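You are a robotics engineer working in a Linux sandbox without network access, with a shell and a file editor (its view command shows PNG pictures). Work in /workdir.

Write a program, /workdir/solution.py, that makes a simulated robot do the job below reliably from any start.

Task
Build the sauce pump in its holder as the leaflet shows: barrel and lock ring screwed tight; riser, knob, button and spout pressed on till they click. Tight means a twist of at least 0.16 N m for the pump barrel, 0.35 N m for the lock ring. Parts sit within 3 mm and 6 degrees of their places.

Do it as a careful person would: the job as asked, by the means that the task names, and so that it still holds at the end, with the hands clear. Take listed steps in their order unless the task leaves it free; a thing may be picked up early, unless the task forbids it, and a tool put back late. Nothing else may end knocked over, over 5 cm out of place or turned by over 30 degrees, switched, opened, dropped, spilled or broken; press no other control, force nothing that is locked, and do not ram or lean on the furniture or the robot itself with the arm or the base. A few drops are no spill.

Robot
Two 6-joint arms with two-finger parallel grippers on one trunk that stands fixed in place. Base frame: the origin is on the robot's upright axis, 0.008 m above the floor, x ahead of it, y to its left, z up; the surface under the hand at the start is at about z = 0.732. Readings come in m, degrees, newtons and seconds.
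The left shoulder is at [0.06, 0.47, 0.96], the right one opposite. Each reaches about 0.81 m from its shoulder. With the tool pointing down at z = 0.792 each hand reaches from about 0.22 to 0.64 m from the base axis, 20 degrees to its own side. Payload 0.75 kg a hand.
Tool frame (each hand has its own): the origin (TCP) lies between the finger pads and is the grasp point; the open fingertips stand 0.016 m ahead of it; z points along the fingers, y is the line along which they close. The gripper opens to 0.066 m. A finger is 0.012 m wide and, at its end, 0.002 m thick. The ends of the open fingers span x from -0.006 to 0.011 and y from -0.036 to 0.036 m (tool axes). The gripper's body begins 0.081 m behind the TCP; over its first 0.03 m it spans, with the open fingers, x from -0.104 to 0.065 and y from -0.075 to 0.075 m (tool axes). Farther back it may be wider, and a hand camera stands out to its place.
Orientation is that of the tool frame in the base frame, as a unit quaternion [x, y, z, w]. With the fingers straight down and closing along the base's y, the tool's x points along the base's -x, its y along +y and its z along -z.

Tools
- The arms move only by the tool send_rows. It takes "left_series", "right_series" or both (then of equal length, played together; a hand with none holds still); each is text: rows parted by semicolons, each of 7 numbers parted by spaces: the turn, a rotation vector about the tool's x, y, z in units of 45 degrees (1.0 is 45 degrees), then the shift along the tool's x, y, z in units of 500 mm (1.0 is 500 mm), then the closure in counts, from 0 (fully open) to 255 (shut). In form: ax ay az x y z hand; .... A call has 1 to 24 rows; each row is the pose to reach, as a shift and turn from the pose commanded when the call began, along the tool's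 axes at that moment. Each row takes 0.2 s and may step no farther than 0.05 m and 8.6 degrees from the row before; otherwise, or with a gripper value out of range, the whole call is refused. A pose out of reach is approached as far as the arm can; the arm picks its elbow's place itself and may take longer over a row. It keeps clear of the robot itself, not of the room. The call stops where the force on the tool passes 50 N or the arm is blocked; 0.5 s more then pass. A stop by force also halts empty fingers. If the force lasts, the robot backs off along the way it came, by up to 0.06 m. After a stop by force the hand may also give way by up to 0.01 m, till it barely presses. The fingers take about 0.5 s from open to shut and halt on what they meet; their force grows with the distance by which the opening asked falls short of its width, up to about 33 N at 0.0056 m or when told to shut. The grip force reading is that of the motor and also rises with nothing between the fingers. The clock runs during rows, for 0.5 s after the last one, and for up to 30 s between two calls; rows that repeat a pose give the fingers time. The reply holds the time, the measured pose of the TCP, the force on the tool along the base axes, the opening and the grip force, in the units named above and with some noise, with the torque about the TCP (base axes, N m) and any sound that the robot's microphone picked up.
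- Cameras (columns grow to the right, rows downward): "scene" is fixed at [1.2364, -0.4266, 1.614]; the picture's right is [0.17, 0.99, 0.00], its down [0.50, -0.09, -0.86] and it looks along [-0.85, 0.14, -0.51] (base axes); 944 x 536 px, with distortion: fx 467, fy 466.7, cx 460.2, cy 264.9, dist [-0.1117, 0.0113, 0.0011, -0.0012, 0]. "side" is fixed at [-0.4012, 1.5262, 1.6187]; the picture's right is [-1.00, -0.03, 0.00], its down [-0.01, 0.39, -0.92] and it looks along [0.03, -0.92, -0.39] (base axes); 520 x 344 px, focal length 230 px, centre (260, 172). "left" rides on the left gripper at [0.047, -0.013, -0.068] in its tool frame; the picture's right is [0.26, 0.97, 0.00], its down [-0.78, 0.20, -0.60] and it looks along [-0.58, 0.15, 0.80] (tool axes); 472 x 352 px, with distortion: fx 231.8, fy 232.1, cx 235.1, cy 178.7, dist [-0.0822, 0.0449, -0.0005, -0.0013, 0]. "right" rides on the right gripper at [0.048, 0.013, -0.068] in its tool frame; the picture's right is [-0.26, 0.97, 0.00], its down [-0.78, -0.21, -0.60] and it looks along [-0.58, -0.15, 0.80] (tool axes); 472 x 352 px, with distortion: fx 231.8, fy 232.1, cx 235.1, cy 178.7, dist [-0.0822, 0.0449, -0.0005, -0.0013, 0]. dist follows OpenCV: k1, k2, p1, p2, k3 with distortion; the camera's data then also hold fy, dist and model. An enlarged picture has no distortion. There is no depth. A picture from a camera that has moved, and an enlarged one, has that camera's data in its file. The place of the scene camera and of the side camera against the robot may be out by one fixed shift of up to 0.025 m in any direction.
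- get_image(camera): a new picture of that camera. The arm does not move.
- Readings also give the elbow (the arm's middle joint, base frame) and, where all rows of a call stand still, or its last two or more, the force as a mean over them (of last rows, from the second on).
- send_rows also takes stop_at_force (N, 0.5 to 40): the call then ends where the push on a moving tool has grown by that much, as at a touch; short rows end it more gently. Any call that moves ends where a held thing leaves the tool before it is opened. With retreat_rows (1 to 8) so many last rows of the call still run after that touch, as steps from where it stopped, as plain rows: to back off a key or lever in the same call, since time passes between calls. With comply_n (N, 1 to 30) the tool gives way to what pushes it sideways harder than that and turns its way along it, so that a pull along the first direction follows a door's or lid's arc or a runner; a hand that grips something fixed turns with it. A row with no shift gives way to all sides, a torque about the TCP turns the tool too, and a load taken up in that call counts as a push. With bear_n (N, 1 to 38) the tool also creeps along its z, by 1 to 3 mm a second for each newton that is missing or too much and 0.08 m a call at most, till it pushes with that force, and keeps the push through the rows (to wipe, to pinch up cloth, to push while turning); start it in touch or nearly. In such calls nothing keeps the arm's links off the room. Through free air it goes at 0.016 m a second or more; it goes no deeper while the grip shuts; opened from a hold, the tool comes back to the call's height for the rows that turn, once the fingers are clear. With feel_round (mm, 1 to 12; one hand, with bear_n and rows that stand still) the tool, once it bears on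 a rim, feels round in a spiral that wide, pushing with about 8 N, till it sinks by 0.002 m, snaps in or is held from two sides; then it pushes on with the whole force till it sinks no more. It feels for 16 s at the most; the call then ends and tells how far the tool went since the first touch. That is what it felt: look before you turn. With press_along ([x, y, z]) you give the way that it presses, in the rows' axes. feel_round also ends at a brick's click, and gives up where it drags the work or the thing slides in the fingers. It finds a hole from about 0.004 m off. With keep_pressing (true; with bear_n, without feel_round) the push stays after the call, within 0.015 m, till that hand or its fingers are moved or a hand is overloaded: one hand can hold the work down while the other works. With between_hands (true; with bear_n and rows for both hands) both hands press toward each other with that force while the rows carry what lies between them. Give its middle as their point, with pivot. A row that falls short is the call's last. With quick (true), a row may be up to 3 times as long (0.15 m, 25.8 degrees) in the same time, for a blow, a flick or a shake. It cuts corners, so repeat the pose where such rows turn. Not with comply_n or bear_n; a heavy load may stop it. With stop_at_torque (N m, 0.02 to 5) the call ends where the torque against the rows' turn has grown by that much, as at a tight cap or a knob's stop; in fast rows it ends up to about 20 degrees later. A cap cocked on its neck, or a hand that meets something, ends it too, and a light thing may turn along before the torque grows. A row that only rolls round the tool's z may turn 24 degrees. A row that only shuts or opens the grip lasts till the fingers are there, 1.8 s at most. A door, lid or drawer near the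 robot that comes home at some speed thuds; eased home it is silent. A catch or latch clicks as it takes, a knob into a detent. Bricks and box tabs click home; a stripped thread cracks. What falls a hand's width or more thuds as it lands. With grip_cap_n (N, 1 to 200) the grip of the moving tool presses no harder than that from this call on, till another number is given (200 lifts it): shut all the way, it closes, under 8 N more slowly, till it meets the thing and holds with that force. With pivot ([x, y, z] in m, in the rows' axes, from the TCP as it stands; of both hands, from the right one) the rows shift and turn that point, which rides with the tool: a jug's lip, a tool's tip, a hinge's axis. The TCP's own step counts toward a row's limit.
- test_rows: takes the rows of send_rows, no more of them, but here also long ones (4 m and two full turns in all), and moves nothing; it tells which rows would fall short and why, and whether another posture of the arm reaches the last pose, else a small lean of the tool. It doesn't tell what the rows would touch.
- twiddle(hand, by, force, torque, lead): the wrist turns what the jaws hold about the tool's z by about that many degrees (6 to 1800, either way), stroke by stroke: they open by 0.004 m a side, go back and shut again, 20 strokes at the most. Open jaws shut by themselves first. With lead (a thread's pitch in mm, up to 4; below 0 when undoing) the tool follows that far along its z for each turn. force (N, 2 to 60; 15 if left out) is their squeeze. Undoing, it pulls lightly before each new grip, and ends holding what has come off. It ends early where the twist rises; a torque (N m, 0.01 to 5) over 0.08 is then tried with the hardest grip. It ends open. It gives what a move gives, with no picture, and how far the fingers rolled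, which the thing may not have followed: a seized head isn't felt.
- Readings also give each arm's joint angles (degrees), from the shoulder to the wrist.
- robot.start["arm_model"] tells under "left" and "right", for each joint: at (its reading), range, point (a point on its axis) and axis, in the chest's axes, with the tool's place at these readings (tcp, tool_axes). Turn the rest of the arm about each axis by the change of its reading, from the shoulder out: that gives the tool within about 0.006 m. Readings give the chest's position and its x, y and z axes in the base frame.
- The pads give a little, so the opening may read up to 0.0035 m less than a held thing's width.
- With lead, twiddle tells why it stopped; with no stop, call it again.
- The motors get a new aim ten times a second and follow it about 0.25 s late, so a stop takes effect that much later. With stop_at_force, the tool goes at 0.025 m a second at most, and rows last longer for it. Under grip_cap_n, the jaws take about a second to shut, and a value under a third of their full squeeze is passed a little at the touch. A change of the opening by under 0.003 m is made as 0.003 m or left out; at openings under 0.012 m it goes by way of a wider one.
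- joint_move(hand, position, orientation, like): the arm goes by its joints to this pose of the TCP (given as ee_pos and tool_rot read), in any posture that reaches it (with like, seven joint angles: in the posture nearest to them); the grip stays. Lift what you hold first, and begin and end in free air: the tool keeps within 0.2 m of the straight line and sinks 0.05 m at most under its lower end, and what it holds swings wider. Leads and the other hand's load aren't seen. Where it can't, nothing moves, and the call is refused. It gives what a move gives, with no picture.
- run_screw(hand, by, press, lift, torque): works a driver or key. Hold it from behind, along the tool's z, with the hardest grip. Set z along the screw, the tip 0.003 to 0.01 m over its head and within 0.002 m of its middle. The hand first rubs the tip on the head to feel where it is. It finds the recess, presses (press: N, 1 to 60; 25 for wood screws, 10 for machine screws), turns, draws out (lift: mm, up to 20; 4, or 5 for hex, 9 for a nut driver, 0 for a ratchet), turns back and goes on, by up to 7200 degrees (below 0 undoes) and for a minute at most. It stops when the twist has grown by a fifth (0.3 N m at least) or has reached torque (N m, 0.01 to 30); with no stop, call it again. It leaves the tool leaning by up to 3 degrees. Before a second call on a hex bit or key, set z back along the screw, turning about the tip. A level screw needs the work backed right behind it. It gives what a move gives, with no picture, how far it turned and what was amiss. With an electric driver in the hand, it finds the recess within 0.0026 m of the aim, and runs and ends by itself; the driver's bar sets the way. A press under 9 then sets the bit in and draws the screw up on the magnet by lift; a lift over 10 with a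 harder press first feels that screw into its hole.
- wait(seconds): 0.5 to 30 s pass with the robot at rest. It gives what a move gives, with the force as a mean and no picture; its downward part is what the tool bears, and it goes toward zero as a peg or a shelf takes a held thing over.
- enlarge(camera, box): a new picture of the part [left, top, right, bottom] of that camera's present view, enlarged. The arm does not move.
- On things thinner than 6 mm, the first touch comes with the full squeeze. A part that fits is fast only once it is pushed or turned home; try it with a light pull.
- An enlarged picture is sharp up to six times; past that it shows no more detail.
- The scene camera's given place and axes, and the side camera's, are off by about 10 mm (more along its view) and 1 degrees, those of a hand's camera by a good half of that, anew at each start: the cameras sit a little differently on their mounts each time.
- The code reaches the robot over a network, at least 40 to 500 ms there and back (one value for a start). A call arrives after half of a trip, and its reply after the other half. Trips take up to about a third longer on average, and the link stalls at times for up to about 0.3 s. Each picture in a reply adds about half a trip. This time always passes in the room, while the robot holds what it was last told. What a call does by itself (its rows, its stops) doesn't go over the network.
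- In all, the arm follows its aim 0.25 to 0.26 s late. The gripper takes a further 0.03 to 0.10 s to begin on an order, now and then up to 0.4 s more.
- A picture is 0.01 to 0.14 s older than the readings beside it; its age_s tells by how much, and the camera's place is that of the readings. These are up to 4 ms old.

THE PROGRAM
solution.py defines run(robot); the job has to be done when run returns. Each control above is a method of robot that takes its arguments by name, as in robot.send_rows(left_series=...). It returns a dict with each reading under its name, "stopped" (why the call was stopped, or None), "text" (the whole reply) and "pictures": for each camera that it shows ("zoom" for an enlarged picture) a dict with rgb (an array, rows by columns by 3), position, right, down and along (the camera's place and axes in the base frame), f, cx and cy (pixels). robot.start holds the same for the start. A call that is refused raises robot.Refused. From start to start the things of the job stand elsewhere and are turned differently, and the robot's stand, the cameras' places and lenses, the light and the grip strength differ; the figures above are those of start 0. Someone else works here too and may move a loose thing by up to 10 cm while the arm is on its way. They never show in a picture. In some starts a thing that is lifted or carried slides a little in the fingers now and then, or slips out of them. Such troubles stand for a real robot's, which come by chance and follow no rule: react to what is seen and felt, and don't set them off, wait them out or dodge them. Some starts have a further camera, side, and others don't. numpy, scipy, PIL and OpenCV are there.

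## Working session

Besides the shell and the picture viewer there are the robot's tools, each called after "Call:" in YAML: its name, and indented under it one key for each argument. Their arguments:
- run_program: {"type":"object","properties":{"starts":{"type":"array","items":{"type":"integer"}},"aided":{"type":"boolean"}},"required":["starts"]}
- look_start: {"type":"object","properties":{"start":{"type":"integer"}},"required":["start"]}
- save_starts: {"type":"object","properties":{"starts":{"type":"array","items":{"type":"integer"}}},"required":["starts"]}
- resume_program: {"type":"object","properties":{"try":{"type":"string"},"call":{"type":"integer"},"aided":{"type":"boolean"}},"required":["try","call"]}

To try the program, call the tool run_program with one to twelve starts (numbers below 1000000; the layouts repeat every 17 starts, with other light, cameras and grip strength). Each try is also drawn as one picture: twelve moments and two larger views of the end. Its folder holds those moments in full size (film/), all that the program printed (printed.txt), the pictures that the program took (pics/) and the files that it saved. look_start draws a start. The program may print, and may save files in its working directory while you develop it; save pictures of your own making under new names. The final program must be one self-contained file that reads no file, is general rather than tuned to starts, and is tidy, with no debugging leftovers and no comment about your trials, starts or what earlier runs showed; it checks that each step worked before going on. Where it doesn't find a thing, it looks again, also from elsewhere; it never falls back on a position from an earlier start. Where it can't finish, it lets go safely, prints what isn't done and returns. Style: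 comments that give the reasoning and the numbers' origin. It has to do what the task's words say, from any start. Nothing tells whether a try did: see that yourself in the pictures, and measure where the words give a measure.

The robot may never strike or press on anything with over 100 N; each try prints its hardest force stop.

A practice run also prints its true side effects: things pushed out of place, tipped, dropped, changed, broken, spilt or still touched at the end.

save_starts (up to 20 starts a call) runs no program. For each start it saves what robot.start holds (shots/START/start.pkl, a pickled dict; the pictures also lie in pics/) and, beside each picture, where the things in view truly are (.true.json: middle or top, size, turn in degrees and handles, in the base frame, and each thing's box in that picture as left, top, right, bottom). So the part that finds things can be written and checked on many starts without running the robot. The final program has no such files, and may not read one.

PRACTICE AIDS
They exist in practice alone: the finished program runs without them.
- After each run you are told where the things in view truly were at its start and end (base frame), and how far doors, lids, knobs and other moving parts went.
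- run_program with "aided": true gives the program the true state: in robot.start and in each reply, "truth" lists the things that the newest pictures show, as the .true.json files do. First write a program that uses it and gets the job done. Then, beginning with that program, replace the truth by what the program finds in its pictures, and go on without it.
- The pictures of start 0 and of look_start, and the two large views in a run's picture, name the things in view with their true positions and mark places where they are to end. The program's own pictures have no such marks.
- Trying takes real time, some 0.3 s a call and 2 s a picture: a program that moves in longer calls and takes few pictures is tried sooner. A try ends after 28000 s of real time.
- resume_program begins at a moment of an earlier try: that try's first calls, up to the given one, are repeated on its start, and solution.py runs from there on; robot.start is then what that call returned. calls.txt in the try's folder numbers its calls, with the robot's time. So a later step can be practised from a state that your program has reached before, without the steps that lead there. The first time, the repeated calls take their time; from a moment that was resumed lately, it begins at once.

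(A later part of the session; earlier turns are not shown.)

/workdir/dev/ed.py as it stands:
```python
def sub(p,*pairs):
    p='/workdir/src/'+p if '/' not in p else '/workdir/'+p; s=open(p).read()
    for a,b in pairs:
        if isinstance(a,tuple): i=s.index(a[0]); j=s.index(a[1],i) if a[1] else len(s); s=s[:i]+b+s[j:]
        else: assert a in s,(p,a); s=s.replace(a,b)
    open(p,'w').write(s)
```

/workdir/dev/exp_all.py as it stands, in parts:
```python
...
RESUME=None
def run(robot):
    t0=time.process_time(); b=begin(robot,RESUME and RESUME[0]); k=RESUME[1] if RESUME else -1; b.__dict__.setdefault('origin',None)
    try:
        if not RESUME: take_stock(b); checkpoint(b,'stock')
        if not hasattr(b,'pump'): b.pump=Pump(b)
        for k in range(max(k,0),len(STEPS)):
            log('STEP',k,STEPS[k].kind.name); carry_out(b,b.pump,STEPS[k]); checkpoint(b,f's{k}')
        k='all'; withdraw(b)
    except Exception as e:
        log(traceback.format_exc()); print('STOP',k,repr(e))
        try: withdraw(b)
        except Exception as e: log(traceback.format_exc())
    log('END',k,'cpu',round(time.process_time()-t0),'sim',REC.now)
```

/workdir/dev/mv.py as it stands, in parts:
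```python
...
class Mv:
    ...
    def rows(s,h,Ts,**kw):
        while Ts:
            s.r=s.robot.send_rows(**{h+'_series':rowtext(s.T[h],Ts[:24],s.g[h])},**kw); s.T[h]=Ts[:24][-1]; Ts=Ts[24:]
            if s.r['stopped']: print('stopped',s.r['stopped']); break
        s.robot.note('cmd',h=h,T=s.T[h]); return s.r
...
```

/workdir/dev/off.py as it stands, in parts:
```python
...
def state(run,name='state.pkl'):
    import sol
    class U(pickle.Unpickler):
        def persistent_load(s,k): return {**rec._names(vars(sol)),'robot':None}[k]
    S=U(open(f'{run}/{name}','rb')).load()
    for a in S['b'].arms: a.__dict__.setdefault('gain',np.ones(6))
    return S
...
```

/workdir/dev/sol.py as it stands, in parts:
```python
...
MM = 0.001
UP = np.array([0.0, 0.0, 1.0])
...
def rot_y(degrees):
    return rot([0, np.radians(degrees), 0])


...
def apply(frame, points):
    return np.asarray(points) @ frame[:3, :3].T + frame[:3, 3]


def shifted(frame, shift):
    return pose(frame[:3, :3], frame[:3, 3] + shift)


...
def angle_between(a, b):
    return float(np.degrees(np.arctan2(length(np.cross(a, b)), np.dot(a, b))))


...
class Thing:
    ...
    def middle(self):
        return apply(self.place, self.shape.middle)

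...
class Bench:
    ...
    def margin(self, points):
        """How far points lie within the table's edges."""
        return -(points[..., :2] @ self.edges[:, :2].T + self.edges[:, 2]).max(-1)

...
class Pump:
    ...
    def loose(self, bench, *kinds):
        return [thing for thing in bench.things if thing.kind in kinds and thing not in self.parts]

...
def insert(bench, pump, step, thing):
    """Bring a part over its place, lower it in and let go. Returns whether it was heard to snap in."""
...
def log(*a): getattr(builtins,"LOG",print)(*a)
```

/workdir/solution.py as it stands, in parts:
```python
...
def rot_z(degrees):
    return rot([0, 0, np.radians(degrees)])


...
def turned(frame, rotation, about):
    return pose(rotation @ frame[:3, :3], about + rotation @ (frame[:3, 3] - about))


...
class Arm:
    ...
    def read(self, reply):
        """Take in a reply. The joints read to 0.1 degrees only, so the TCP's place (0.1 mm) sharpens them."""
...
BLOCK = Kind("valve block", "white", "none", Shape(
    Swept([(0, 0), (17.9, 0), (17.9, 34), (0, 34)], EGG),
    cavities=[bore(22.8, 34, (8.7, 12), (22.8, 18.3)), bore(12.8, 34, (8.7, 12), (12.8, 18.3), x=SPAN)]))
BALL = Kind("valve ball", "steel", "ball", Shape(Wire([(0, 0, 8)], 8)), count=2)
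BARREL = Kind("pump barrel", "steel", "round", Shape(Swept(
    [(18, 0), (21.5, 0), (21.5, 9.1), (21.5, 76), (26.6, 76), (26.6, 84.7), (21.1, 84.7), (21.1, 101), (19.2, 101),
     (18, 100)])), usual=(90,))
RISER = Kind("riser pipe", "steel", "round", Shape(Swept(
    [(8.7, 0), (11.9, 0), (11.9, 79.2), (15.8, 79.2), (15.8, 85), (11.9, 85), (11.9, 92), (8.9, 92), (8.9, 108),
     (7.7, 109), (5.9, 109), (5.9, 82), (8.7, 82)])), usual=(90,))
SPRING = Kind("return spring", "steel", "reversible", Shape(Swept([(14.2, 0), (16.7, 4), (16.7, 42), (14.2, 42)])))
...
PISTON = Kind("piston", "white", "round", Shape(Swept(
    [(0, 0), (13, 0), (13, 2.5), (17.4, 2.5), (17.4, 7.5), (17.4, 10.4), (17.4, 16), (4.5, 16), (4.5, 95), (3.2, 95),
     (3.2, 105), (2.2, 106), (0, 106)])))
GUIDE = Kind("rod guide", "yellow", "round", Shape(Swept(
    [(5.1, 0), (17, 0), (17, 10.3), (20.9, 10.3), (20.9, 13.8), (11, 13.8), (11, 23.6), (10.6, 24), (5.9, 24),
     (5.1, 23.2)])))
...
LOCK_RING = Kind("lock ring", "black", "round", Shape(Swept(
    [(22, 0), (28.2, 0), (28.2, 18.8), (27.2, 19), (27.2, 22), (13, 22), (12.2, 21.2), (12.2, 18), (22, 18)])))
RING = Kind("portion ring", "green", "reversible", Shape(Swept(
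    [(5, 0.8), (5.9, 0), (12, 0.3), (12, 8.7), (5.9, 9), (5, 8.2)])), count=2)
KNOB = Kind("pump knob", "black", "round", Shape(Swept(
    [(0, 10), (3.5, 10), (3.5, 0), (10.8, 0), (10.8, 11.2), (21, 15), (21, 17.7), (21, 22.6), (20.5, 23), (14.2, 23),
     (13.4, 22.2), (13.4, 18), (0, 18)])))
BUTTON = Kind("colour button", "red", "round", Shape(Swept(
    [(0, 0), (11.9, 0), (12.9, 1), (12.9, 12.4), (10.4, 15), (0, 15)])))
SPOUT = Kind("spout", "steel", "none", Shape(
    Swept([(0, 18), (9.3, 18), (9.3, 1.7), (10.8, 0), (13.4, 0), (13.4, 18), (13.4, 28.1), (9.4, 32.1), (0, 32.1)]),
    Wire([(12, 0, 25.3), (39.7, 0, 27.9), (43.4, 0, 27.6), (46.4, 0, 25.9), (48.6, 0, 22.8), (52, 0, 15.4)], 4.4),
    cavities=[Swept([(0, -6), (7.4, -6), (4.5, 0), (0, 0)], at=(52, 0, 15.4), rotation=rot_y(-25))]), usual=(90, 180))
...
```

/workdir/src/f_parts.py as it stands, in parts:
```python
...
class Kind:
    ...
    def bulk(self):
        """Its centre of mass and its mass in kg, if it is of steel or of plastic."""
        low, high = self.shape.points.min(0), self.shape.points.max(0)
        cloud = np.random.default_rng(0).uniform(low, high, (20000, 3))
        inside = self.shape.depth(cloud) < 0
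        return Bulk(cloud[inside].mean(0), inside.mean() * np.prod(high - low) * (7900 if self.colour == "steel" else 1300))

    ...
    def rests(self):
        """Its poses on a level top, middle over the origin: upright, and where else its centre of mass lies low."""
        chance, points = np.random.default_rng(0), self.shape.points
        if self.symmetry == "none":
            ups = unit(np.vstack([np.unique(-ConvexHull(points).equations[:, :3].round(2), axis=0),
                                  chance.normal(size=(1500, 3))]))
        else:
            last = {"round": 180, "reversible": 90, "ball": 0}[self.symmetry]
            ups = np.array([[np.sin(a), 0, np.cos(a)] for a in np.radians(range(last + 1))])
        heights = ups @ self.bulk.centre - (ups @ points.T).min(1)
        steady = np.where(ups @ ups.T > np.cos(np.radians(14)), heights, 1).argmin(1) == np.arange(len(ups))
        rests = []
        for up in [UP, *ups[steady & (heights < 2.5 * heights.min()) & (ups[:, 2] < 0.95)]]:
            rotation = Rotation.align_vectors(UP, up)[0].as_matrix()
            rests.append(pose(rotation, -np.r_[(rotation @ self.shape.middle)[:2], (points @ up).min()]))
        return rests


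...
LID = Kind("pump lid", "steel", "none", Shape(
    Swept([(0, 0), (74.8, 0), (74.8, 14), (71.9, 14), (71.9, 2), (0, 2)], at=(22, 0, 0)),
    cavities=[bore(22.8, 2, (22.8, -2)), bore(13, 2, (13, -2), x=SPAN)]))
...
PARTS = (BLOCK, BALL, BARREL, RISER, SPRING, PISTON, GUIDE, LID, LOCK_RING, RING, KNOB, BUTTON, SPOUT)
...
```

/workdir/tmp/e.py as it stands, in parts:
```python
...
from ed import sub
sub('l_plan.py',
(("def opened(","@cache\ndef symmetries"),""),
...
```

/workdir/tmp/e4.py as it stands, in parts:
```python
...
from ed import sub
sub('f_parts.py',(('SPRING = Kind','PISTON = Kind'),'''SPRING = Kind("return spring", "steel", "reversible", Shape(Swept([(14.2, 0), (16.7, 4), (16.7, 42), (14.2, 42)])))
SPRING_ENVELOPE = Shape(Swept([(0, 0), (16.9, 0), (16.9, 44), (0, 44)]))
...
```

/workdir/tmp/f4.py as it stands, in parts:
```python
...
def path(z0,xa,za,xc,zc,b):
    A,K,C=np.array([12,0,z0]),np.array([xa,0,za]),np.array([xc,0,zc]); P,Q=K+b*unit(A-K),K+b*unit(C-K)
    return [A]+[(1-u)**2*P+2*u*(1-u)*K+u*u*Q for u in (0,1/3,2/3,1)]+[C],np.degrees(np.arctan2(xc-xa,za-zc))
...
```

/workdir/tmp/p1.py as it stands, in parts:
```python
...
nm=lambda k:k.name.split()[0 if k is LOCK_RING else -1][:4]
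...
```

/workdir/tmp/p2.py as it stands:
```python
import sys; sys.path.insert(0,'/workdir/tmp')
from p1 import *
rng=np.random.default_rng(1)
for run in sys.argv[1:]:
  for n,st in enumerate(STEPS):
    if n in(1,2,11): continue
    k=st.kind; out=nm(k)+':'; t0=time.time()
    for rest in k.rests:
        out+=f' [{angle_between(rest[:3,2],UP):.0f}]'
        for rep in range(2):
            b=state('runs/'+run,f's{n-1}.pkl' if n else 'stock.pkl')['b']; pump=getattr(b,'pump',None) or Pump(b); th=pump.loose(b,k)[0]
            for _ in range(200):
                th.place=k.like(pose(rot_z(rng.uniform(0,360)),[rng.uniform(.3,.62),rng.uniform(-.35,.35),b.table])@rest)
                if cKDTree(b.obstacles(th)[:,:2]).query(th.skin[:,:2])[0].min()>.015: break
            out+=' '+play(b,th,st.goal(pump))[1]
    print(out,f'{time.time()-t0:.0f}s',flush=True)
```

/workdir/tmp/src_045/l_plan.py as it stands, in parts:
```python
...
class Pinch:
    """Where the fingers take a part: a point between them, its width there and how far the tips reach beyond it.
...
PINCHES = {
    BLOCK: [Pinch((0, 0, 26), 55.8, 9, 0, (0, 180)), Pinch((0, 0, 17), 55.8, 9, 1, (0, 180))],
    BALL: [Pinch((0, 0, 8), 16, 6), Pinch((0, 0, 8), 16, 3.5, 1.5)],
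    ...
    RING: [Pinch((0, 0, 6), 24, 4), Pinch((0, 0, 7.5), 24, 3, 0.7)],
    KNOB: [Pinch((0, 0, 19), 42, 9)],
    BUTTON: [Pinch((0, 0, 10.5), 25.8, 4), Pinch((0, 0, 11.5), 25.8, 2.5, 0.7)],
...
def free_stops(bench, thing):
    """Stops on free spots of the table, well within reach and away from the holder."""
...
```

```bash
cd /workdir && export OMP_NUM_THREADS=1 && python3 - <<'E'
import sys; sys.path.insert(0,'dev')
from ed import sub
sub('l_plan.py',("Pinch((0, 0, 17), 55.8, 9, 1, (0, 180))],","Pinch((0, 0, 17), 55.8, 9, 1, (0, 180)),\n            Pinch((38, 0, 17), 34, 3, 1.5, (90, 270), rot_y(90))],"),
("KNOB: [Pinch((0, 0, 19), 42, 9)],","KNOB: [Pinch((0, 0, 19), 42, 9), Pinch((0, 0, 18.5), 42, 3, 2)],"))
sub('f_parts.py',("(heights < 2.5 * heights.min())","(heights < 2.5 * heights.min() + 6 * MM * (self.symmetry != \"none\"))"))
E
python3 dev/build.py; cat > tmp/p3.py <<'E'
import sys; sys.path.insert(0,'/workdir/tmp')
from p1 import *
for k in PARTS: print(nm(k),[(round(angle_between(r[:3,2],UP)),round(apply(r,k.bulk.centre)[2]/MM)) for r in k.rests])
b=state('runs/045_start54','s7.pkl')['b']; pump=b.pump; th=pump.loose(b,LID)[0]; print(th.middle); th.place=shifted(th.place,[.43,-.25,th.middle[2]]-th.middle)
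print([(nm(t.kind),t.middle[:2].round(2).tolist()) for t in b.things if t not in pump.parts]); print({tuple(apply(s.place,LID.shape.middle)[:2].round(2).tolist()) for s in free_stops(b,th)})
print(b.margin(np.array([[.3,0],[.25,0],[.2,0]])))
E
python3 tmp/p3.py; sed -i 's/if n in(1,2,11): continue/if n not in(0,9,12): continue/' tmp/p2.py; (python3 tmp/p2.py 045_start57 > tmp/e1.txt & python3 tmp/p2.py 045_start54 > tmp/e2.txt; wait); cat tmp/e1.txt tmp/e2.txt
```

```text
bloc [(0, 15), (90, 24), (90, 24), (180, 19), (51, 28), (133, 31)]
ball [(0, 8)]
barr [(0, 53), (86, 25), (180, 48)]
pipe [(0, 57), (87, 15)]
spri [(0, 22), (90, 17)]
pist [(0, 23), (99, 16)]
guid [(0, 10), (69, 19), (136, 18), (180, 14)]
lid [(0, 3)]
lock [(0, 12), (90, 28), (180, 10)]
ring [(0, 4), (90, 12)]
knob [(0, 14), (56, 17), (180, 9)]
butt [(0, 7), (90, 13), (180, 8)]
spou [(0, 19), (42, 21), (90, 12), (90, 12), (135, 15), (135, 15), (179, 13)]
[0.34045103 0.08693291 0.74867465]
[('lid', [0.43, -0.25]), ('leaf', [0.78, 0.31]), ('dish', [0.53, -0.59]), ('dish', [0.52, -0.46]), ('card', [0.87, -0.71]), ('hold', [0.47, 0.19]), ('boar', [0.58, -0.07]), ('butt', [0.43, -0.04]), ('ring', [0.39, -0.05]), ('ring', [0.47, 0.04]), ('lock', [0.29, 0.26]), ('knob', [0.53, -0.29]), ('spou', [0.65, 0.16])]
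{(0.42, -0.19), (0.41, -0.23), (0.38, 0.42), (0.42, -0.22), (0.41, -0.22), (0.42, -0.2), (0.38, 0.41), (0.42, -0.23)}
[ 0.03256356 -0.01724342 -0.06705041]
bloc: [0] 8:L10>10uR20>20 4:L30>30 [90] FAIL{4h 20.0 ring;33h 3.3 holder @0.56,0.13} FAIL{40h 16.9 barrel;33h 3.3 holder @0.33,0.25} [90] FAIL{46h 20.0 lid;33h 3.3 holder @0.30,0.10} FAIL{16h 20.0 ring;33h 3.3 holder @0.50,0.22} [180] FAIL{32h 20.0 ring;33h 3.3 holder @0.57,0.16} FAIL{28h 20.0 spring;33h 3.3 holder @0.55,0.20} [51] FAIL{26h 20.0 pipe;33h 3.3 holder @0.34,0.16} FAIL{22h -0.8 barrel;33h 3.3 holder @0.42,0.33} [133] FAIL{54h 20.0 spring;33h 3.3 holder @0.43,0.31} FAIL{8h 11.5 ring;33h 3.3 holder @0.62,0.18} 15s
lock: [0] 1:R20>20 1:R20>20 [90] 7:L25>65 4:L35>55 [180] 11:L45>45lL45>45 11:R45>45lR45>45 34s
knob: [0] 6:L55>55 2:L30>30 [56] 1:L21>35 1:L21>35 [180] 14:{2324h 20.0 lid;561h 17.8 piston @0.46,-0.25}R40>58l'R26>30 14:{2344h 20.0 lid;561h 17.8 piston @0.39,-0.26}R40>58l'R26>30 29s
bloc: [0] 15:{32h 20.0 lid;40h 3.7 holder @0.60,-0.25}R10>10uL40>40 14:{56h 20.0 ball;40h 3.7 holder @0.42,-0.13}R0>0uL40>40 [90] FAIL{46h 20.0 lid;40h 3.7 holder @0.47,-0.21} FAIL{40h 20.0 knob;40h 3.7 holder @0.46,-0.30} [90] FAIL{30h 20.0 lid;40h 3.7 holder @0.37,-0.26} FAIL{34h 20.0 lid;40h 3.7 holder @0.43,-0.14} [180] FAIL{42h 20.0 lid;40h 3.7 holder @0.43,-0.19} FAIL{52h 20.0 knob;40h 3.7 holder @0.46,-0.34} [51] FAIL{22h 20.0 lid;40h 3.7 holder @0.44,-0.20} FAIL{26h 15.2 knob;40h 3.7 holder @0.46,-0.25} [133] FAIL{40h 20.0 lid;40h 3.7 holder @0.39,-0.26} FAIL{38h 20.0 knob;40h 3.7 holder @0.36,-0.22} 18s
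lock: [0] 1:L15>15 4:R5>5uL0>0 [90] 8:R22s10>44u'L0>0 6:R30>34u'L0>0 [180] 11:L45>45lL40>50 11:R40>50lL40>50 45s
knob: [0] 3:R5>5uL0>0 3:R5>5uL0>0 [56] 5:R16>40uL0>0 4:R26>30uL0>0 [180] 14:{2242h 20.0 lid;943h 17.8 piston @0.50,-0.27}R40>58l'L31>25 14:{2406h 20.0 lid;943h 17.8 piston @0.45,-0.29}R40>58l'L31>25 34s
```

```bash
cd /workdir && export OMP_NUM_THREADS=1 && python3 - <<'E'
import sys; sys.path.insert(0,'dev')
from ed import sub
sub('l_plan.py',(",\n            Pinch((38, 0, 17), 34, 3, 1.5, (90, 270), rot_y(90))],","],"))
E
cat > dev/faults.py <<'E'
# development only: deliberate mishaps, to practise the recovery. Each run takes the next line of tmp/faults.txt.
import os
def arm_faults():
    global hover,stir,locate_mouth
    lines=open('/workdir/tmp/faults.txt').read().split('\n'); F=[]
    for n,line in enumerate(lines):
        try: os.mkdir(f'/workdir/tmp/fault_taken/{n}')
        except OSError: continue
        F=line.split(); break
    log('FAULTS',F); h0,s0,m0=hover,stir,locate_mouth; rng=np.random.default_rng(n)
    def hover(b,place,height):
        name=[f for f in F if globals().get(f) is b.held.kind]
        if name:
            F.remove(name[0]); real=REC._r; a=b.working
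            class Once:
                def send_rows(s,**kw):
                    REC._r=real; (key,text),=kw.items(); rows=text.split(';'); rows=rows[:max(int(len(rows)*rng.uniform(.3,.95)),2)]
                    c=int(255*(1-min((a.gap+.014)/.066,1))); rows[-2:]=[r.rsplit(' ',1)[0]+f' {c}' for r in rows[-2:]]
                    r=dict(real.send_rows(**{key:';'.join(rows)})); r['stopped']='(staged) the held thing left the tool'; return r
            REC._r=Once()
        return h0(b,place,height)
    def stir(b,place):
        if 'nostir' in F: F.remove('nostir')
        else: s0(b,place)
    def locate_mouth(b,pump,step):
        c=m0(b,pump,step); y=[f for f in F if f.startswith('yaw')]
        if y and step.kind is LID: F.remove(y[0]); c=turned(c,rot_z(float(y[0][3:])),pump.place[:3,3])
        return c
E
python3 - <<'E'
s=open('/workdir/dev/exp_all.py').read()
if 'arm_faults' not in s:
    s=s.replace("    try:\n        if not RESUME:","    arm_faults()\n    try:\n        if not RESUME:",1)
    s="exec(open('/workdir/dev/faults.py').read(),globals())\n"+s
open('/workdir/dev/exp_all.py','w').write(s)
s=open('/workdir/dev/go.sh').read()
if 'fault_taken' not in s: s=s.replace("cd /workdir\n","cd /workdir; rm -rf tmp/fault_taken; mkdir tmp/fault_taken; echo faults: $(cat tmp/faults.txt | tr '\\n' '|')\n")
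open('/workdir/dev/go.sh','w').write(s)
E
cat > tmp/faults.txt <<'E'
yaw2
yaw-3 nostir
BALL SPRING BUTTON
BARREL GUIDE KNOB
RISER LOCK_RING SPOUT
BLOCK PISTON RING
LID BALL RING
SPRING GUIDE LOCK_RING BUTTON
PISTON KNOB SPOUT yaw3 nostir
E
dev/go.sh; cat dev/build.py; python3 -c "
import solution" && rm -rf tmp/src_046 && cp -r src tmp/src_046; sed -n '/^def calibrate/,$p' src/d_calibrate.py
```

```text
faults: yaw2|yaw-3 nostir|BALL SPRING BUTTON|BARREL GUIDE KNOB|RISER LOCK_RING SPOUT|BLOCK PISTON RING|LID BALL RING|SPRING GUIDE LOCK_RING BUTTON|PISTON KNOB SPOUT yaw3 nostir|
"""python3 dev/build.py [main file]: concatenates src/*.py (and an experiment's main) into solution.py and dev/sol.py"""
import sys,glob
src=''.join(open(f).read() for f in sorted(glob.glob('/workdir/src/*.py')))
src+='\n\nimport builtins\ndef log(*a): getattr(builtins,"LOG",print)(*a)\n'
open('/workdir/dev/sol.py','w').write(src)
if len(sys.argv)>1:
    src+=open('/workdir/dev/prelude.py').read()+open(sys.argv[1]).read()
open('/workdir/solution.py','w').write(src)
def calibrate(arms, views, table):
    """Fit joint offsets and camera mounts. Returns the table's height and the spots where its veins were seen."""
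    first, second, rays_a, rays_b = vein_matches(views, table)
    # Spread of each unknown: joints 2 degrees, mount 6 mm and 0.6 degrees, sag of shoulder and elbow 1 %, table 15 mm.
    spread = np.r_[np.tile([0.035] * 6 + [0.006] * 3 + [0.01] * 5, len(arms)), 0.015]
    # All matches of a view share its encoder steps, so busy views must not outweigh the others.
    load = np.bincount(np.r_[first, second], minlength=len(views))
    weight = 1 / (0.0005 * np.sqrt(1 + (load[first] + load[second]) / 60))

    def sightings(x):
        for arm, own in zip(arms, x[:-1].reshape(len(arms), -1)):
            arm.gain = 1 + np.r_[0, own[12:], 0, 0, 0]
            arm.offset = own[:6] - (arm.gain - 1) * SURVEY.mean(0)
            arm.mount = pose(rot(own[9:12]) @ arm.given_mount[:3, :3], arm.given_mount[:3, 3] + own[6:9])
        for view in views:
            view.locate()
        places, height, spots = np.array([view.place for view in views]), table + x[-1], []
        for index, rays in ((first, rays_a), (second, rays_b)):
            eyes, ways = places[index, :3, 3], np.einsum("nij,nj->ni", places[index, :3, :3], rays)
            spots.append(eyes[:, :2] + ways[:, :2] * ((height - eyes[:, 2]) / ways[:, 2])[:, None])
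        return spots[0], (spots[0] - spots[1]) * 0.3 / (places[:, 2, 3].mean() - height)

    x = np.zeros(len(spread))
    for tolerance in (0.03, 0.01, 0.004, 0.002, 0.001, 0.001, 0.001, 0.001):
        miss = sightings(x)[1]
        slopes = np.stack([sightings(x + 1e-5 * step)[1] - miss for step in np.eye(len(x))], -1) / 1e-5
        trust = (weight / np.sqrt(1 + (np.linalg.norm(miss, axis=1) / tolerance) ** 2))[:, None]
        a = np.vstack([(slopes * trust[..., None]).reshape(-1, len(x)), np.diag(1 / spread)])
        x = x - np.linalg.lstsq(a, np.r_[(miss * trust).ravel(), x / spread], rcond=None)[0]
    spots, miss = sightings(x)
    agreeing = np.linalg.norm(miss, axis=1) < 1.2 * MM
    if agreeing.mean() < 0.5:
        raise Trouble("the pictures of the table do not agree")
    return table + x[-1], spots[agreeing]
```

Call:
run_program:
  starts: [61,62,63,64,65,68,69,70,72,77]
  aided: true

```text
start 61: the program ran to its end; ended at 1821 s after 866 calls; force stops 0; side effects: none; picture: runs/046_start61/film.png
truly, at the start (base frame, m): valve block middle [0.307, -0.087, 0.752], turned 78.0 degrees; valve ball middle [0.362, -0.47, 0.743], turned -161.0 degrees; valve ball middle [0.585, -0.464, 0.751], turned 149.0 degrees; return spring middle [0.379, 0.043, 0.757], turned -23.0 degrees; piston middle [0.451, 0.066, 0.788], turned -131.0 degrees; rod guide middle [0.263, 0.087, 0.747], turned -172.0 degrees; pump lid middle [0.381, -0.355, 0.742], turned 79.0 degrees; portion ring middle [0.329, -0.59, 0.739], turned -146.0 degrees; portion ring middle [0.559, -0.638, 0.739], turned -152.0 degrees; pump barrel middle [0.373, 0.227, 0.76], turned -160.0 degrees; riser pipe middle [0.432, -0.079, 0.751], turned -17.0 degrees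; lock ring middle [0.579, -0.022, 0.746], turned -62.0 degrees; pump knob middle [0.77, -0.475, 0.746], turned 119.0 degrees; colour button middle [0.358, -0.517, 0.742], turned 115.0 degrees; spout middle [0.572, -0.185, 0.745], turned 126.0 degrees; drying board middle [0.552, -0.472, 0.746], turned -91.0 degrees
truly, at the end (base frame, m): valve block middle [0.395, -0.077, 0.762], turned -165.0 degrees; return spring middle [0.414, -0.046, 0.777], turned -10.0 degrees; piston middle [0.392, 0.021, 0.81], turned 38.0 degrees; rod guide middle [0.391, 0.023, 0.811], turned -38.0 degrees; pump lid middle [0.374, 0.008, 0.805], turned -166.0 degrees; portion ring middle [0.38, -0.363, 0.739], turned -72.0 degrees; portion ring middle [0.559, -0.638, 0.739], turned -152.0 degrees; pump barrel middle [0.406, -0.022, 0.789], turned 92.0 degrees; riser pipe middle [0.342, -0.035, 0.782], turned -132.0 degrees; lock ring middle [0.393, 0.02, 0.81], turned -172.0 degrees; pump knob middle [0.77, -0.475, 0.746], turned 119.0 degrees; colour button middle [0.358, -0.517, 0.742], turned 115.0 degrees; spout middle [0.282, -0.095, 0.745], turned -165.0 degrees; drying board middle [0.553, -0.472, 0.746], turned -91.0 degrees
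valve ball: it slipped out of the fingers
pump lid: it slipped out of the fingers
portion ring: it slipped out of the fingers
portion ring: it does not go in
portion ring: it does not go in
portion ring: the lock ring does not show where it should
portion ring: the lock ring does not show where it should
portion ring: the lock ring does not show where it should
portion ring: the lock ring does not show where it should
STOP 10 Trouble('the lock ring does not show where it should')

start 62: the program ran to its end; ended at 414 s after 170 calls; force stops 0; side effects: none; picture: runs/046_start62/film.png
truly, at the start (base frame, m): valve block middle [0.352, -0.082, 0.749], turned -169.0 degrees; valve ball middle [0.331, -0.46, 0.74], turned 150.0 degrees; valve ball middle [0.584, -0.109, 0.74], turned -8.0 degrees; return spring middle [0.491, 0.13, 0.755], turned 71.0 degrees; piston middle [0.587, 0.004, 0.785], turned -140.0 degrees; rod guide middle [0.411, 0.163, 0.744], turned 19.0 degrees; pump lid middle [0.394, -0.317, 0.739], turned -139.0 degrees; portion ring middle [0.44, -0.607, 0.737], turned 170.0 degrees; portion ring middle [0.594, -0.598, 0.737], turned -176.0 degrees; pump barrel middle [0.451, 0.001, 0.758], turned 92.0 degrees; riser pipe middle [0.361, -0.544, 0.747], turned -6.0 degrees; lock ring middle [0.519, 0.239, 0.743], turned 43.0 degrees; pump knob middle [0.639, -0.153, 0.744], turned 115.0 degrees; colour button middle [0.518, -0.489, 0.74], turned 161.0 degrees; spout middle [0.511, -0.686, 0.742], turned -176.0 degrees; drying board middle [0.601, -0.437, 0.743], turned -87.0 degrees
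truly, at the end (base frame, m): valve block middle [0.432, -0.126, 0.758], turned 90.0 degrees; valve ball middle [0.331, -0.46, 0.74], turned 150.0 degrees; valve ball middle [0.584, -0.109, 0.74], turned -8.0 degrees; return spring middle [0.491, 0.13, 0.755], turned 71.0 degrees; piston middle [0.587, 0.004, 0.785], turned -140.0 degrees; rod guide middle [0.411, 0.163, 0.744], turned 19.0 degrees; pump lid middle [0.394, -0.317, 0.739], turned -139.0 degrees; portion ring middle [0.44, -0.607, 0.737], turned 170.0 degrees; portion ring middle [0.594, -0.598, 0.737], turned -176.0 degrees; pump barrel middle [0.519, 0.012, 0.758], turned 4.0 degrees; riser pipe middle [0.361, -0.544, 0.747], turned -6.0 degrees; lock ring middle [0.519, 0.239, 0.743], turned 43.0 degrees; pump knob middle [0.639, -0.153, 0.744], turned 115.0 degrees; colour button middle [0.518, -0.489, 0.74], turned 161.0 degrees; spout middle [0.511, -0.686, 0.742], turned -176.0 degrees
valve block: it slipped out of the fingers
valve block: the hands find no way to bring the valve block there
valve block: the hands find no way to bring the valve block there
valve block: the hands find no way to bring the valve block there
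valve block: the hands find no way to bring the valve block there
valve block: the hands find no way to bring the valve block there
valve block: the hands find no way to bring the valve block there
STOP 0 Barred('the hands find no way to bring the valve block there')

start 63: the program ran to its end; ended at 2255 s after 999 calls; force stops 0; side effects: none; picture: runs/046_start63/film.png
truly, at the start (base frame, m): valve block middle [0.353, 0.161, 0.758], turned 91.0 degrees; valve ball middle [0.326, -0.406, 0.749], turned 46.0 degrees; valve ball middle [0.716, -0.363, 0.749], turned -154.0 degrees; return spring middle [0.726, 0.283, 0.763], turned 34.0 degrees; piston middle [0.498, 0.206, 0.794], turned -104.0 degrees; rod guide middle [0.62, 0.101, 0.753], turned -77.0 degrees; pump lid middle [0.404, -0.206, 0.748], turned -93.0 degrees; portion ring middle [0.267, -0.233, 0.745], turned -4.0 degrees; portion ring middle [0.449, -0.461, 0.745], turned -132.0 degrees; pump barrel middle [0.455, 0.103, 0.766], turned -162.0 degrees; riser pipe middle [0.645, -0.065, 0.755], turned -53.0 degrees; lock ring middle [0.344, -0.069, 0.752], turned -98.0 degrees; pump knob middle [0.349, -0.35, 0.752], turned -29.0 degrees; colour button middle [0.544, -0.143, 0.748], turned 54.0 degrees; spout middle [0.266, -0.486, 0.75], turned -152.0 degrees; drying board middle [0.549, -0.291, 0.752], turned -95.0 degrees
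truly, at the end (base frame, m): valve block middle [0.498, -0.02, 0.763], turned -97.0 degrees; valve ball middle [0.494, -0.058, 0.766], turned -67.0 degrees; rod guide middle [0.501, 0.007, 0.871], turned -91.0 degrees; pump lid middle [0.499, -0.015, 0.86], turned -96.0 degrees; portion ring middle [0.501, 0.008, 0.896], turned -88.0 degrees; pump barrel middle [0.501, 0.007, 0.818], turned 173.0 degrees; riser pipe middle [0.493, -0.058, 0.822], turned -22.0 degrees; lock ring middle [0.501, 0.007, 0.867], turned -163.0 degrees; pump knob middle [0.501, 0.007, 0.919], turned 100.0 degrees; colour button middle [0.501, 0.007, 0.933], turned 31.0 degrees; spout middle [0.491, -0.079, 0.877], turned -97.0 degrees; ham rose middle [0.35, -0.653, 0.753], turned -112.0 degrees; ham rose middle [0.415, -0.657, 0.753], turned 103.0 degrees; ham dish middle [0.415, -0.66, 0.748], turned -95.0 degrees; ham rose middle [0.48, -0.663, 0.753], turned -86.0 degrees; artichoke quarter middle [0.338, -0.782, 0.751], turned -104.0 degrees
pump lid: it does not go in

start 64: the program ran to its end; ended at 2784 s after 1282 calls; force stops 0; side effects: none; picture: runs/046_start64/film.png
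truly, at the start (base frame, m): valve block middle [0.452, 0.2, 0.751], turned -169.0 degrees; valve ball middle [0.425, -0.382, 0.742], turned 129.0 degrees; valve ball middle [0.578, -0.154, 0.742], turned -141.0 degrees; return spring middle [0.594, 0.105, 0.757], turned 54.0 degrees; piston middle [0.411, 0.401, 0.787], turned -79.0 degrees; rod guide middle [0.4, 0.307, 0.746], turned 29.0 degrees; pump lid middle [0.398, -0.226, 0.741], turned -102.0 degrees; portion ring middle [0.311, -0.104, 0.739], turned -99.0 degrees; portion ring middle [0.366, -0.429, 0.739], turned -78.0 degrees; pump barrel middle [0.65, 0.274, 0.759], turned 9.0 degrees; riser pipe middle [0.376, -0.03, 0.749], turned -12.0 degrees; lock ring middle [0.628, -0.047, 0.745], turned 125.0 degrees; pump knob middle [0.274, -0.348, 0.746], turned 116.0 degrees; colour button middle [0.372, -0.506, 0.742], turned 109.0 degrees; spout middle [0.58, -0.263, 0.752], turned -76.0 degrees; drying board middle [0.559, -0.297, 0.745], turned -84.0 degrees
truly, at the end (base frame, m): valve block middle [0.506, -0.025, 0.772], turned -103.0 degrees; piston middle [0.63, -0.033, 0.821], turned 37.0 degrees; pump lid middle [0.595, -0.045, 0.806], turned -103.0 degrees; portion ring middle [0.618, -0.042, 0.75], turned -125.0 degrees; portion ring middle [0.64, -0.067, 0.739], turned 38.0 degrees; pump barrel middle [0.562, -0.013, 0.796], turned 82.0 degrees; riser pipe middle [0.552, -0.077, 0.787], turned -87.0 degrees; lock ring middle [0.606, -0.025, 0.813], turned 117.0 degrees; pump knob middle [0.377, -0.22, 0.746], turned -48.0 degrees; colour button middle [0.372, -0.506, 0.742], turned 109.0 degrees; spout middle [0.58, -0.263, 0.752], turned -76.0 degrees; ham rose middle [0.353,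 -0.657, 0.746], turned -112.0 degrees; ham rose middle [0.418, -0.66, 0.746], turned 103.0 degrees; ham dish middle [0.417, -0.663, 0.741], turned -95.0 degrees; ham rose middle [0.482, -0.665, 0.746], turned -85.0 degrees; artichoke quarter middle [0.342, -0.785, 0.744], turned -103.0 degrees
pump lid: it does not show at its place
portion ring: it is no longer there
portion ring: it does not go in
portion ring: the lock ring does not show where it should
portion ring: the hand does not get there
portion ring: the hand does not get there
pump knob: the hand does not get there
pump knob: it does not show at its place
pump knob: the hand does not get there
pump knob: it does not show at its place
pump knob: the portion ring does not show where it should
pump knob: the portion ring does not show where it should
pump knob: the portion ring does not show where it should
STOP 12 Trouble('the portion ring does not show where it should')

start 65: the program ran to its end; ended at 2716 s after 1110 calls; force stops 0; side effects: none; picture: runs/046_start65/film.png
truly, at the start (base frame, m): valve block middle [0.399, 0.376, 0.759], turned -12.0 degrees; valve ball middle [0.586, -0.34, 0.75], turned -35.0 degrees; valve ball middle [0.54, -0.052, 0.758], turned 4.0 degrees; return spring middle [0.547, 0.256, 0.764], turned 8.0 degrees; piston middle [0.446, 0.253, 0.795], turned -152.0 degrees; rod guide middle [0.608, 0.144, 0.754], turned 41.0 degrees; pump lid middle [0.384, -0.12, 0.749], turned 103.0 degrees; portion ring middle [0.357, -0.342, 0.746], turned -86.0 degrees; portion ring middle [0.398, -0.251, 0.746], turned -156.0 degrees; pump barrel middle [0.35, 0.125, 0.767], turned 12.0 degrees; riser pipe middle [0.596, -0.056, 0.762], turned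 -119.0 degrees; lock ring middle [0.425, 0.482, 0.753], turned 146.0 degrees; pump knob middle [0.324, -0.29, 0.753], turned -83.0 degrees; colour button middle [0.414, -0.299, 0.75], turned -72.0 degrees; spout middle [0.452, 0.042, 0.762], turned 14.0 degrees; drying board middle [0.566, -0.152, 0.753], turned -91.0 degrees
truly, at the end (base frame, m): valve block middle [0.482, 0.106, 0.764], turned -90.0 degrees; return spring middle [0.482, 0.135, 0.791], turned 54.0 degrees; piston middle [0.482, 0.135, 0.867], turned 28.0 degrees; rod guide middle [0.482, 0.135, 0.872], turned 34.0 degrees; pump lid middle [0.483, 0.112, 0.861], turned -91.0 degrees; pump barrel middle [0.482, 0.134, 0.82], turned -161.0 degrees; riser pipe middle [0.482, 0.068, 0.824], turned -122.0 degrees; lock ring middle [0.482, 0.134, 0.868], turned -90.0 degrees; pump knob middle [0.482, 0.135, 0.921], turned -165.0 degrees; spout middle [0.481, 0.047, 0.878], turned -92.0 degrees; ham rose middle [0.398, -0.537, 0.754], turned -106.0 degrees; ham rose middle [0.463, -0.535, 0.754], turned 109.0 degrees; artichoke quarter middle [0.399, -0.666, 0.752], turned -98.0 degrees; ham dish middle [0.463, -0.538, 0.749], turned -89.0 degrees; artichoke quarter middle [0.464, -0.667, 0.752], turned 78.0 degrees; ham rose middle [0.528, -0.534, 0.754], turned -80.0 degrees
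pump barrel: it slipped out of the fingers
piston: it does not go in
rod guide: it slipped out of the fingers
pump knob: it slipped out of the fingers

start 68: the program ran to its end; ended at 2053 s after 873 calls; force stops 0; side effects: none; picture: runs/046_start68/film.png
truly, at the start (base frame, m): valve block middle [0.311, 0.306, 0.749], turned 107.0 degrees; valve ball middle [0.617, -0.13, 0.74], turned 30.0 degrees; valve ball middle [0.635, -0.217, 0.74], turned -135.0 degrees; return spring middle [0.582, 0.163, 0.754], turned 159.0 degrees; piston middle [0.398, -0.056, 0.785], turned -65.0 degrees; rod guide middle [0.35, 0.151, 0.744], turned 177.0 degrees; pump lid middle [0.369, -0.186, 0.739], turned -90.0 degrees; portion ring middle [0.251, -0.091, 0.736], turned 17.0 degrees; portion ring middle [0.447, -0.294, 0.736], turned -92.0 degrees; pump barrel middle [0.311, 0.051, 0.757], turned -131.0 degrees; riser pipe middle [0.592, -0.04, 0.747], turned 12.0 degrees; lock ring middle [0.484, 0.354, 0.743], turned -135.0 degrees; pump knob middle [0.324, -0.052, 0.743], turned -128.0 degrees; colour button middle [0.645, -0.374, 0.739], turned 115.0 degrees; spout middle [0.619, -0.291, 0.746], turned -27.0 degrees; drying board middle [0.553, -0.225, 0.743], turned -86.0 degrees
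truly, at the end (base frame, m): valve block middle [0.472, 0.029, 0.754], turned -89.0 degrees; rod guide middle [0.471, 0.056, 0.862], turned -156.0 degrees; pump lid middle [0.473, 0.035, 0.851], turned -89.0 degrees; portion ring middle [0.471, 0.056, 0.887], turned 148.0 degrees; pump barrel middle [0.472, 0.057, 0.809], turned 73.0 degrees; riser pipe middle [0.473, -0.009, 0.813], turned -68.0 degrees; lock ring middle [0.472, 0.057, 0.858], turned 156.0 degrees; pump knob middle [0.471, 0.056, 0.91], turned -113.0 degrees; colour button middle [0.471, 0.056, 0.924], turned 76.0 degrees; spout middle [0.474, -0.031, 0.868], turned -89.0 degrees; ham rose middle [0.41, -0.617, 0.744], turned -105.0 degrees; ham rose middle [0.474, -0.613, 0.744], turned 110.0 degrees; ham dish middle [0.475, -0.616, 0.739], turned -88.0 degrees; artichoke quarter middle [0.415, -0.746, 0.742], turned -96.0 degrees

start 69: the program ran to its end; ended at 2874 s after 1178 calls; force stops 1, the hardest at 50 N; side effects: none; picture: runs/046_start69/film.png
truly, at the start (base frame, m): valve block middle [0.366, 0.321, 0.763], turned -160.0 degrees; valve ball middle [0.473, -0.421, 0.754], turned -49.0 degrees; return spring middle [0.385, 0.104, 0.769], turned 63.0 degrees; piston middle [0.313, 0.121, 0.799], turned -115.0 degrees; rod guide middle [0.346, 0.023, 0.758], turned 40.0 degrees; pump lid middle [0.401, -0.259, 0.753], turned -97.0 degrees; portion ring middle [0.316, -0.367, 0.751], turned 12.0 degrees; portion ring middle [0.353, -0.038, 0.751], turned -12.0 degrees; pump barrel middle [0.522, 0.17, 0.771], turned 8.0 degrees; riser pipe middle [0.67, -0.304, 0.761], turned -95.0 degrees; lock ring middle [0.39, 0.218, 0.757], turned 177.0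 degrees; pump knob middle [0.625, -0.451, 0.758], turned -88.0 degrees; colour button middle [0.276, -0.202, 0.754], turned -137.0 degrees; spout middle [0.546, 0.005, 0.764], turned -178.0 degrees; drying board middle [0.551, -0.291, 0.757], turned -92.0 degrees
truly, at the end (base frame, m): valve block middle [0.486, -0.023, 0.768], turned -94.0 degrees; return spring middle [0.489, 0.006, 0.796], turned -148.0 degrees; piston middle [0.488, 0.005, 0.871], turned -57.0 degrees; rod guide middle [0.488, 0.005, 0.876], turned -2.0 degrees; pump lid middle [0.486, -0.016, 0.865], turned -94.0 degrees; portion ring middle [0.488, 0.005, 0.902], turned -34.0 degrees; pump barrel middle [0.488, 0.005, 0.824], turned 175.0 degrees; riser pipe middle [0.484, -0.061, 0.828], turned 41.0 degrees; lock ring middle [0.488, 0.005, 0.872], turned -148.0 degrees; pump knob middle [0.488, 0.005, 0.925], turned -62.0 degrees; colour button middle [0.488, 0.005, 0.939], turned 54.0 degrees; spout middle [0.483, -0.082, 0.882], turned -93.0 degrees; ham rose middle [0.371, -0.663, 0.758], turned -109.0 degrees; ham rose middle [0.436, -0.663, 0.758], turned 106.0 degrees; ham dish middle [0.436, -0.666, 0.753], turned -92.0 degrees; ham rose middle [0.501, -0.666, 0.758], turned -83.0 degrees
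spout: it slipped out of the fingers
riser pipe: it slipped out of the fingers
solution.py:1214: RuntimeWarning: invalid value encountered in divide
  lines = (lines @ np.exp(2j * (angles + np.radians(yaw))).astype(np.complex64)).real / len(angles)
lock ring: it slipped out of the fingers
pump knob: it is no longer there
colour button: the arm met something

start 70: the program ran to its end; ended at 2147 s after 929 calls; force stops 0; side effects: none; picture: runs/046_start70/film.png
truly, at the start (base frame, m): valve block middle [0.341, 0.457, 0.759], turned 86.0 degrees; valve ball middle [0.342, -0.36, 0.75], turned -137.0 degrees; valve ball middle [0.553, 0.07, 0.75], turned -60.0 degrees; return spring middle [0.595, 0.205, 0.764], turned -46.0 degrees; piston middle [0.454, 0.339, 0.795], turned 13.0 degrees; rod guide middle [0.312, 0.204, 0.754], turned -73.0 degrees; pump lid middle [0.384, -0.109, 0.749], turned 178.0 degrees; portion ring middle [0.244, -0.194, 0.746], turned -87.0 degrees; portion ring middle [0.427, -0.216, 0.746], turned 175.0 degrees; pump barrel middle [0.332, 0.091, 0.767], turned 69.0 degrees; riser pipe middle [0.356, -0.293, 0.756], turned -10.0 degrees; lock ring middle [0.508, 0.262, 0.753], turned -152.0 degrees; pump knob middle [0.642, -0.217, 0.753], turned 58.0 degrees; colour button middle [0.634, -0.133, 0.749], turned -15.0 degrees; spout middle [0.506, -0.388, 0.751], turned -2.0 degrees; drying board middle [0.525, -0.159, 0.753], turned -90.0 degrees
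truly, at the end (base frame, m): valve block middle [0.452, 0.105, 0.764], turned -92.0 degrees; piston middle [0.454, 0.133, 0.867], turned -128.0 degrees; pump lid middle [0.453, 0.111, 0.861], turned -92.0 degrees; pump barrel middle [0.453, 0.133, 0.819], turned 58.0 degrees; riser pipe middle [0.451, 0.067, 0.823], turned -93.0 degrees; lock ring middle [0.453, 0.133, 0.868], turned 25.0 degrees; pump knob middle [0.454, 0.133, 0.92], turned 42.0 degrees; colour button middle [0.454, 0.133, 0.934], turned 119.0 degrees; spout middle [0.451, 0.046, 0.878], turned -91.0 degrees; ham rose middle [0.357, -0.537, 0.754], turned -108.0 degrees; ham rose middle [0.422, -0.536, 0.754], turned 107.0 degrees; ham dish middle [0.422, -0.538, 0.749], turned -90.0 degrees; artichoke quarter middle [0.357, -0.666, 0.752], turned -99.0 degrees; artichoke quarter middle [0.421, -0.668, 0.752], turned 77.0 degrees; ham rose middle [0.487, -0.536, 0.754], turned -81.0 degrees; artichoke dish middle [0.421, -0.668, 0.749], turned -90.0 degrees
valve ball: it slipped out of the fingers
return spring: it slipped out of the fingers
colour button: it slipped out of the fingers

start 72: the program ran to its end; ended at 3191 s after 1258 calls; force stops 0; side effects: none; picture: runs/046_start72/film.png
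truly, at the start (base frame, m): valve block middle [0.329, -0.041, 0.75], turned 70.0 degrees; valve ball middle [0.454, -0.425, 0.741], turned -127.0 degrees; valve ball middle [0.3, -0.283, 0.741], turned 42.0 degrees; return spring middle [0.417, 0.382, 0.755], turned 138.0 degrees; piston middle [0.451, 0.147, 0.786], turned 158.0 degrees; rod guide middle [0.322, 0.085, 0.745], turned -134.0 degrees; pump lid middle [0.418, -0.209, 0.74], turned -93.0 degrees; portion ring middle [0.296, -0.212, 0.737], turned 44.0 degrees; portion ring middle [0.502, -0.382, 0.737], turned -108.0 degrees; pump barrel middle [0.598, -0.077, 0.758], turned -1.0 degrees; riser pipe middle [0.443, -0.049, 0.752], turned -144.0 degrees; lock ring middle [0.316, 0.223, 0.744], turned -34.0 degrees; pump knob middle [0.323, -0.397, 0.744], turned -94.0 degrees; colour button middle [0.682, -0.289, 0.74], turned 57.0 degrees; spout middle [0.61, 0.106, 0.743], turned -71.0 degrees; drying board middle [0.575, -0.255, 0.744], turned -87.0 degrees
truly, at the end (base frame, m): valve block middle [0.486, 0.005, 0.755], turned -87.0 degrees; return spring middle [0.483, 0.032, 0.782], turned 27.0 degrees; piston middle [0.485, 0.033, 0.858], turned -103.0 degrees; rod guide middle [0.485, 0.033, 0.863], turned -3.0 degrees; pump lid middle [0.485, 0.01, 0.852], turned -87.0 degrees; portion ring middle [0.485, 0.033, 0.879], turned -76.0 degrees; portion ring middle [0.485, 0.033, 0.888], turned -7.0 degrees; pump barrel middle [0.485, 0.033, 0.81], turned -102.0 degrees; riser pipe middle [0.489, -0.033, 0.814], turned -94.0 degrees; lock ring middle [0.485, 0.033, 0.859], turned 177.0 degrees; pump knob middle [0.485, 0.033, 0.911], turned -35.0 degrees; colour button middle [0.485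, 0.033, 0.925], turned 132.0 degrees; spout middle [0.489, -0.054, 0.869], turned -88.0 degrees; ham rose middle [0.432, -0.643, 0.745], turned -104.0 degrees; ham rose middle [0.497, -0.638, 0.745], turned 111.0 degrees; ham dish middle [0.497, -0.64, 0.74], turned -87.0 degrees
riser pipe: it does not go in
piston: it slipped out of the fingers
portion ring: it does not go in
portion ring: the lock ring does not show where it should
pump knob: it slipped out of the fingers
pump knob: it does not show at its place
pump knob: it is no longer there
spout: it slipped out of the fingers

start 77: the program ran to its end; ended at 1432 s after 613 calls; force stops 0; side effects: sp guide on the floor; picture: runs/046_start77/film.png
truly, at the start (base frame, m): valve block middle [0.328, -0.08, 0.748], turned -172.0 degrees; valve ball middle [0.577, -0.362, 0.747], turned 154.0 degrees; return spring middle [0.357, 0.1, 0.754], turned -36.0 degrees; piston middle [0.288, 0.053, 0.784], turned -24.0 degrees; rod guide middle [0.297, 0.182, 0.743], turned 175.0 degrees; pump lid middle [0.353, -0.29, 0.738], turned -145.0 degrees; portion ring middle [0.533, -0.207, 0.736], turned -99.0 degrees; pump barrel middle [0.475, 0.287, 0.756], turned -96.0 degrees; riser pipe middle [0.463, -0.079, 0.754], turned 168.0 degrees; lock ring middle [0.555, 0.155, 0.742], turned 112.0 degrees; pump knob middle [0.634, -0.393, 0.743], turned -158.0 degrees; colour button middle [0.669, -0.296, 0.739], turned 88.0 degrees; spout middle [0.42, -0.482, 0.741], turned -133.0 degrees; drying board middle [0.543, -0.388, 0.742], turned -87.0 degrees
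truly, at the end (base frame, m): valve block middle [0.46, -0.079, 0.753], turned -90.0 degrees; return spring middle [0.46, -0.049, 0.781], turned 17.0 degrees; piston middle [0.461, -0.05, 0.856], turned -89.0 degrees; rod guide middle [1.161, 1.292, 0.003], turned -175.0 degrees; pump lid middle [0.353, -0.29, 0.738], turned -145.0 degrees; portion ring middle [0.533, -0.207, 0.736], turned -99.0 degrees; portion ring middle [0.3, -0.473, 0.736], turned -168.0 degrees; pump barrel middle [0.46, -0.051, 0.809], turned 165.0 degrees; riser pipe middle [0.461, -0.117, 0.813], turned -10.0 degrees; lock ring middle [0.555, 0.155, 0.742], turned 112.0 degrees; pump knob middle [0.634, -0.393, 0.743], turned -158.0 degrees; colour button middle [0.669, -0.296, 0.739], turned 88.0 degrees; spout middle [0.42, -0.482, 0.741], turned -133.0 degrees; ham rose middle [0.375, -0.723, 0.743], turned -107.0 degrees; ham rose middle [0.44, -0.721, 0.743], turned 108.0 degrees; ham dish middle [0.44, -0.724, 0.738], turned -90.0 degrees
riser pipe: it does not go in
return spring: it slipped out of the fingers
rod guide: it slipped out of the fingers
STOP 7 Trouble('the rod guide is nowhere to be seen')
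```

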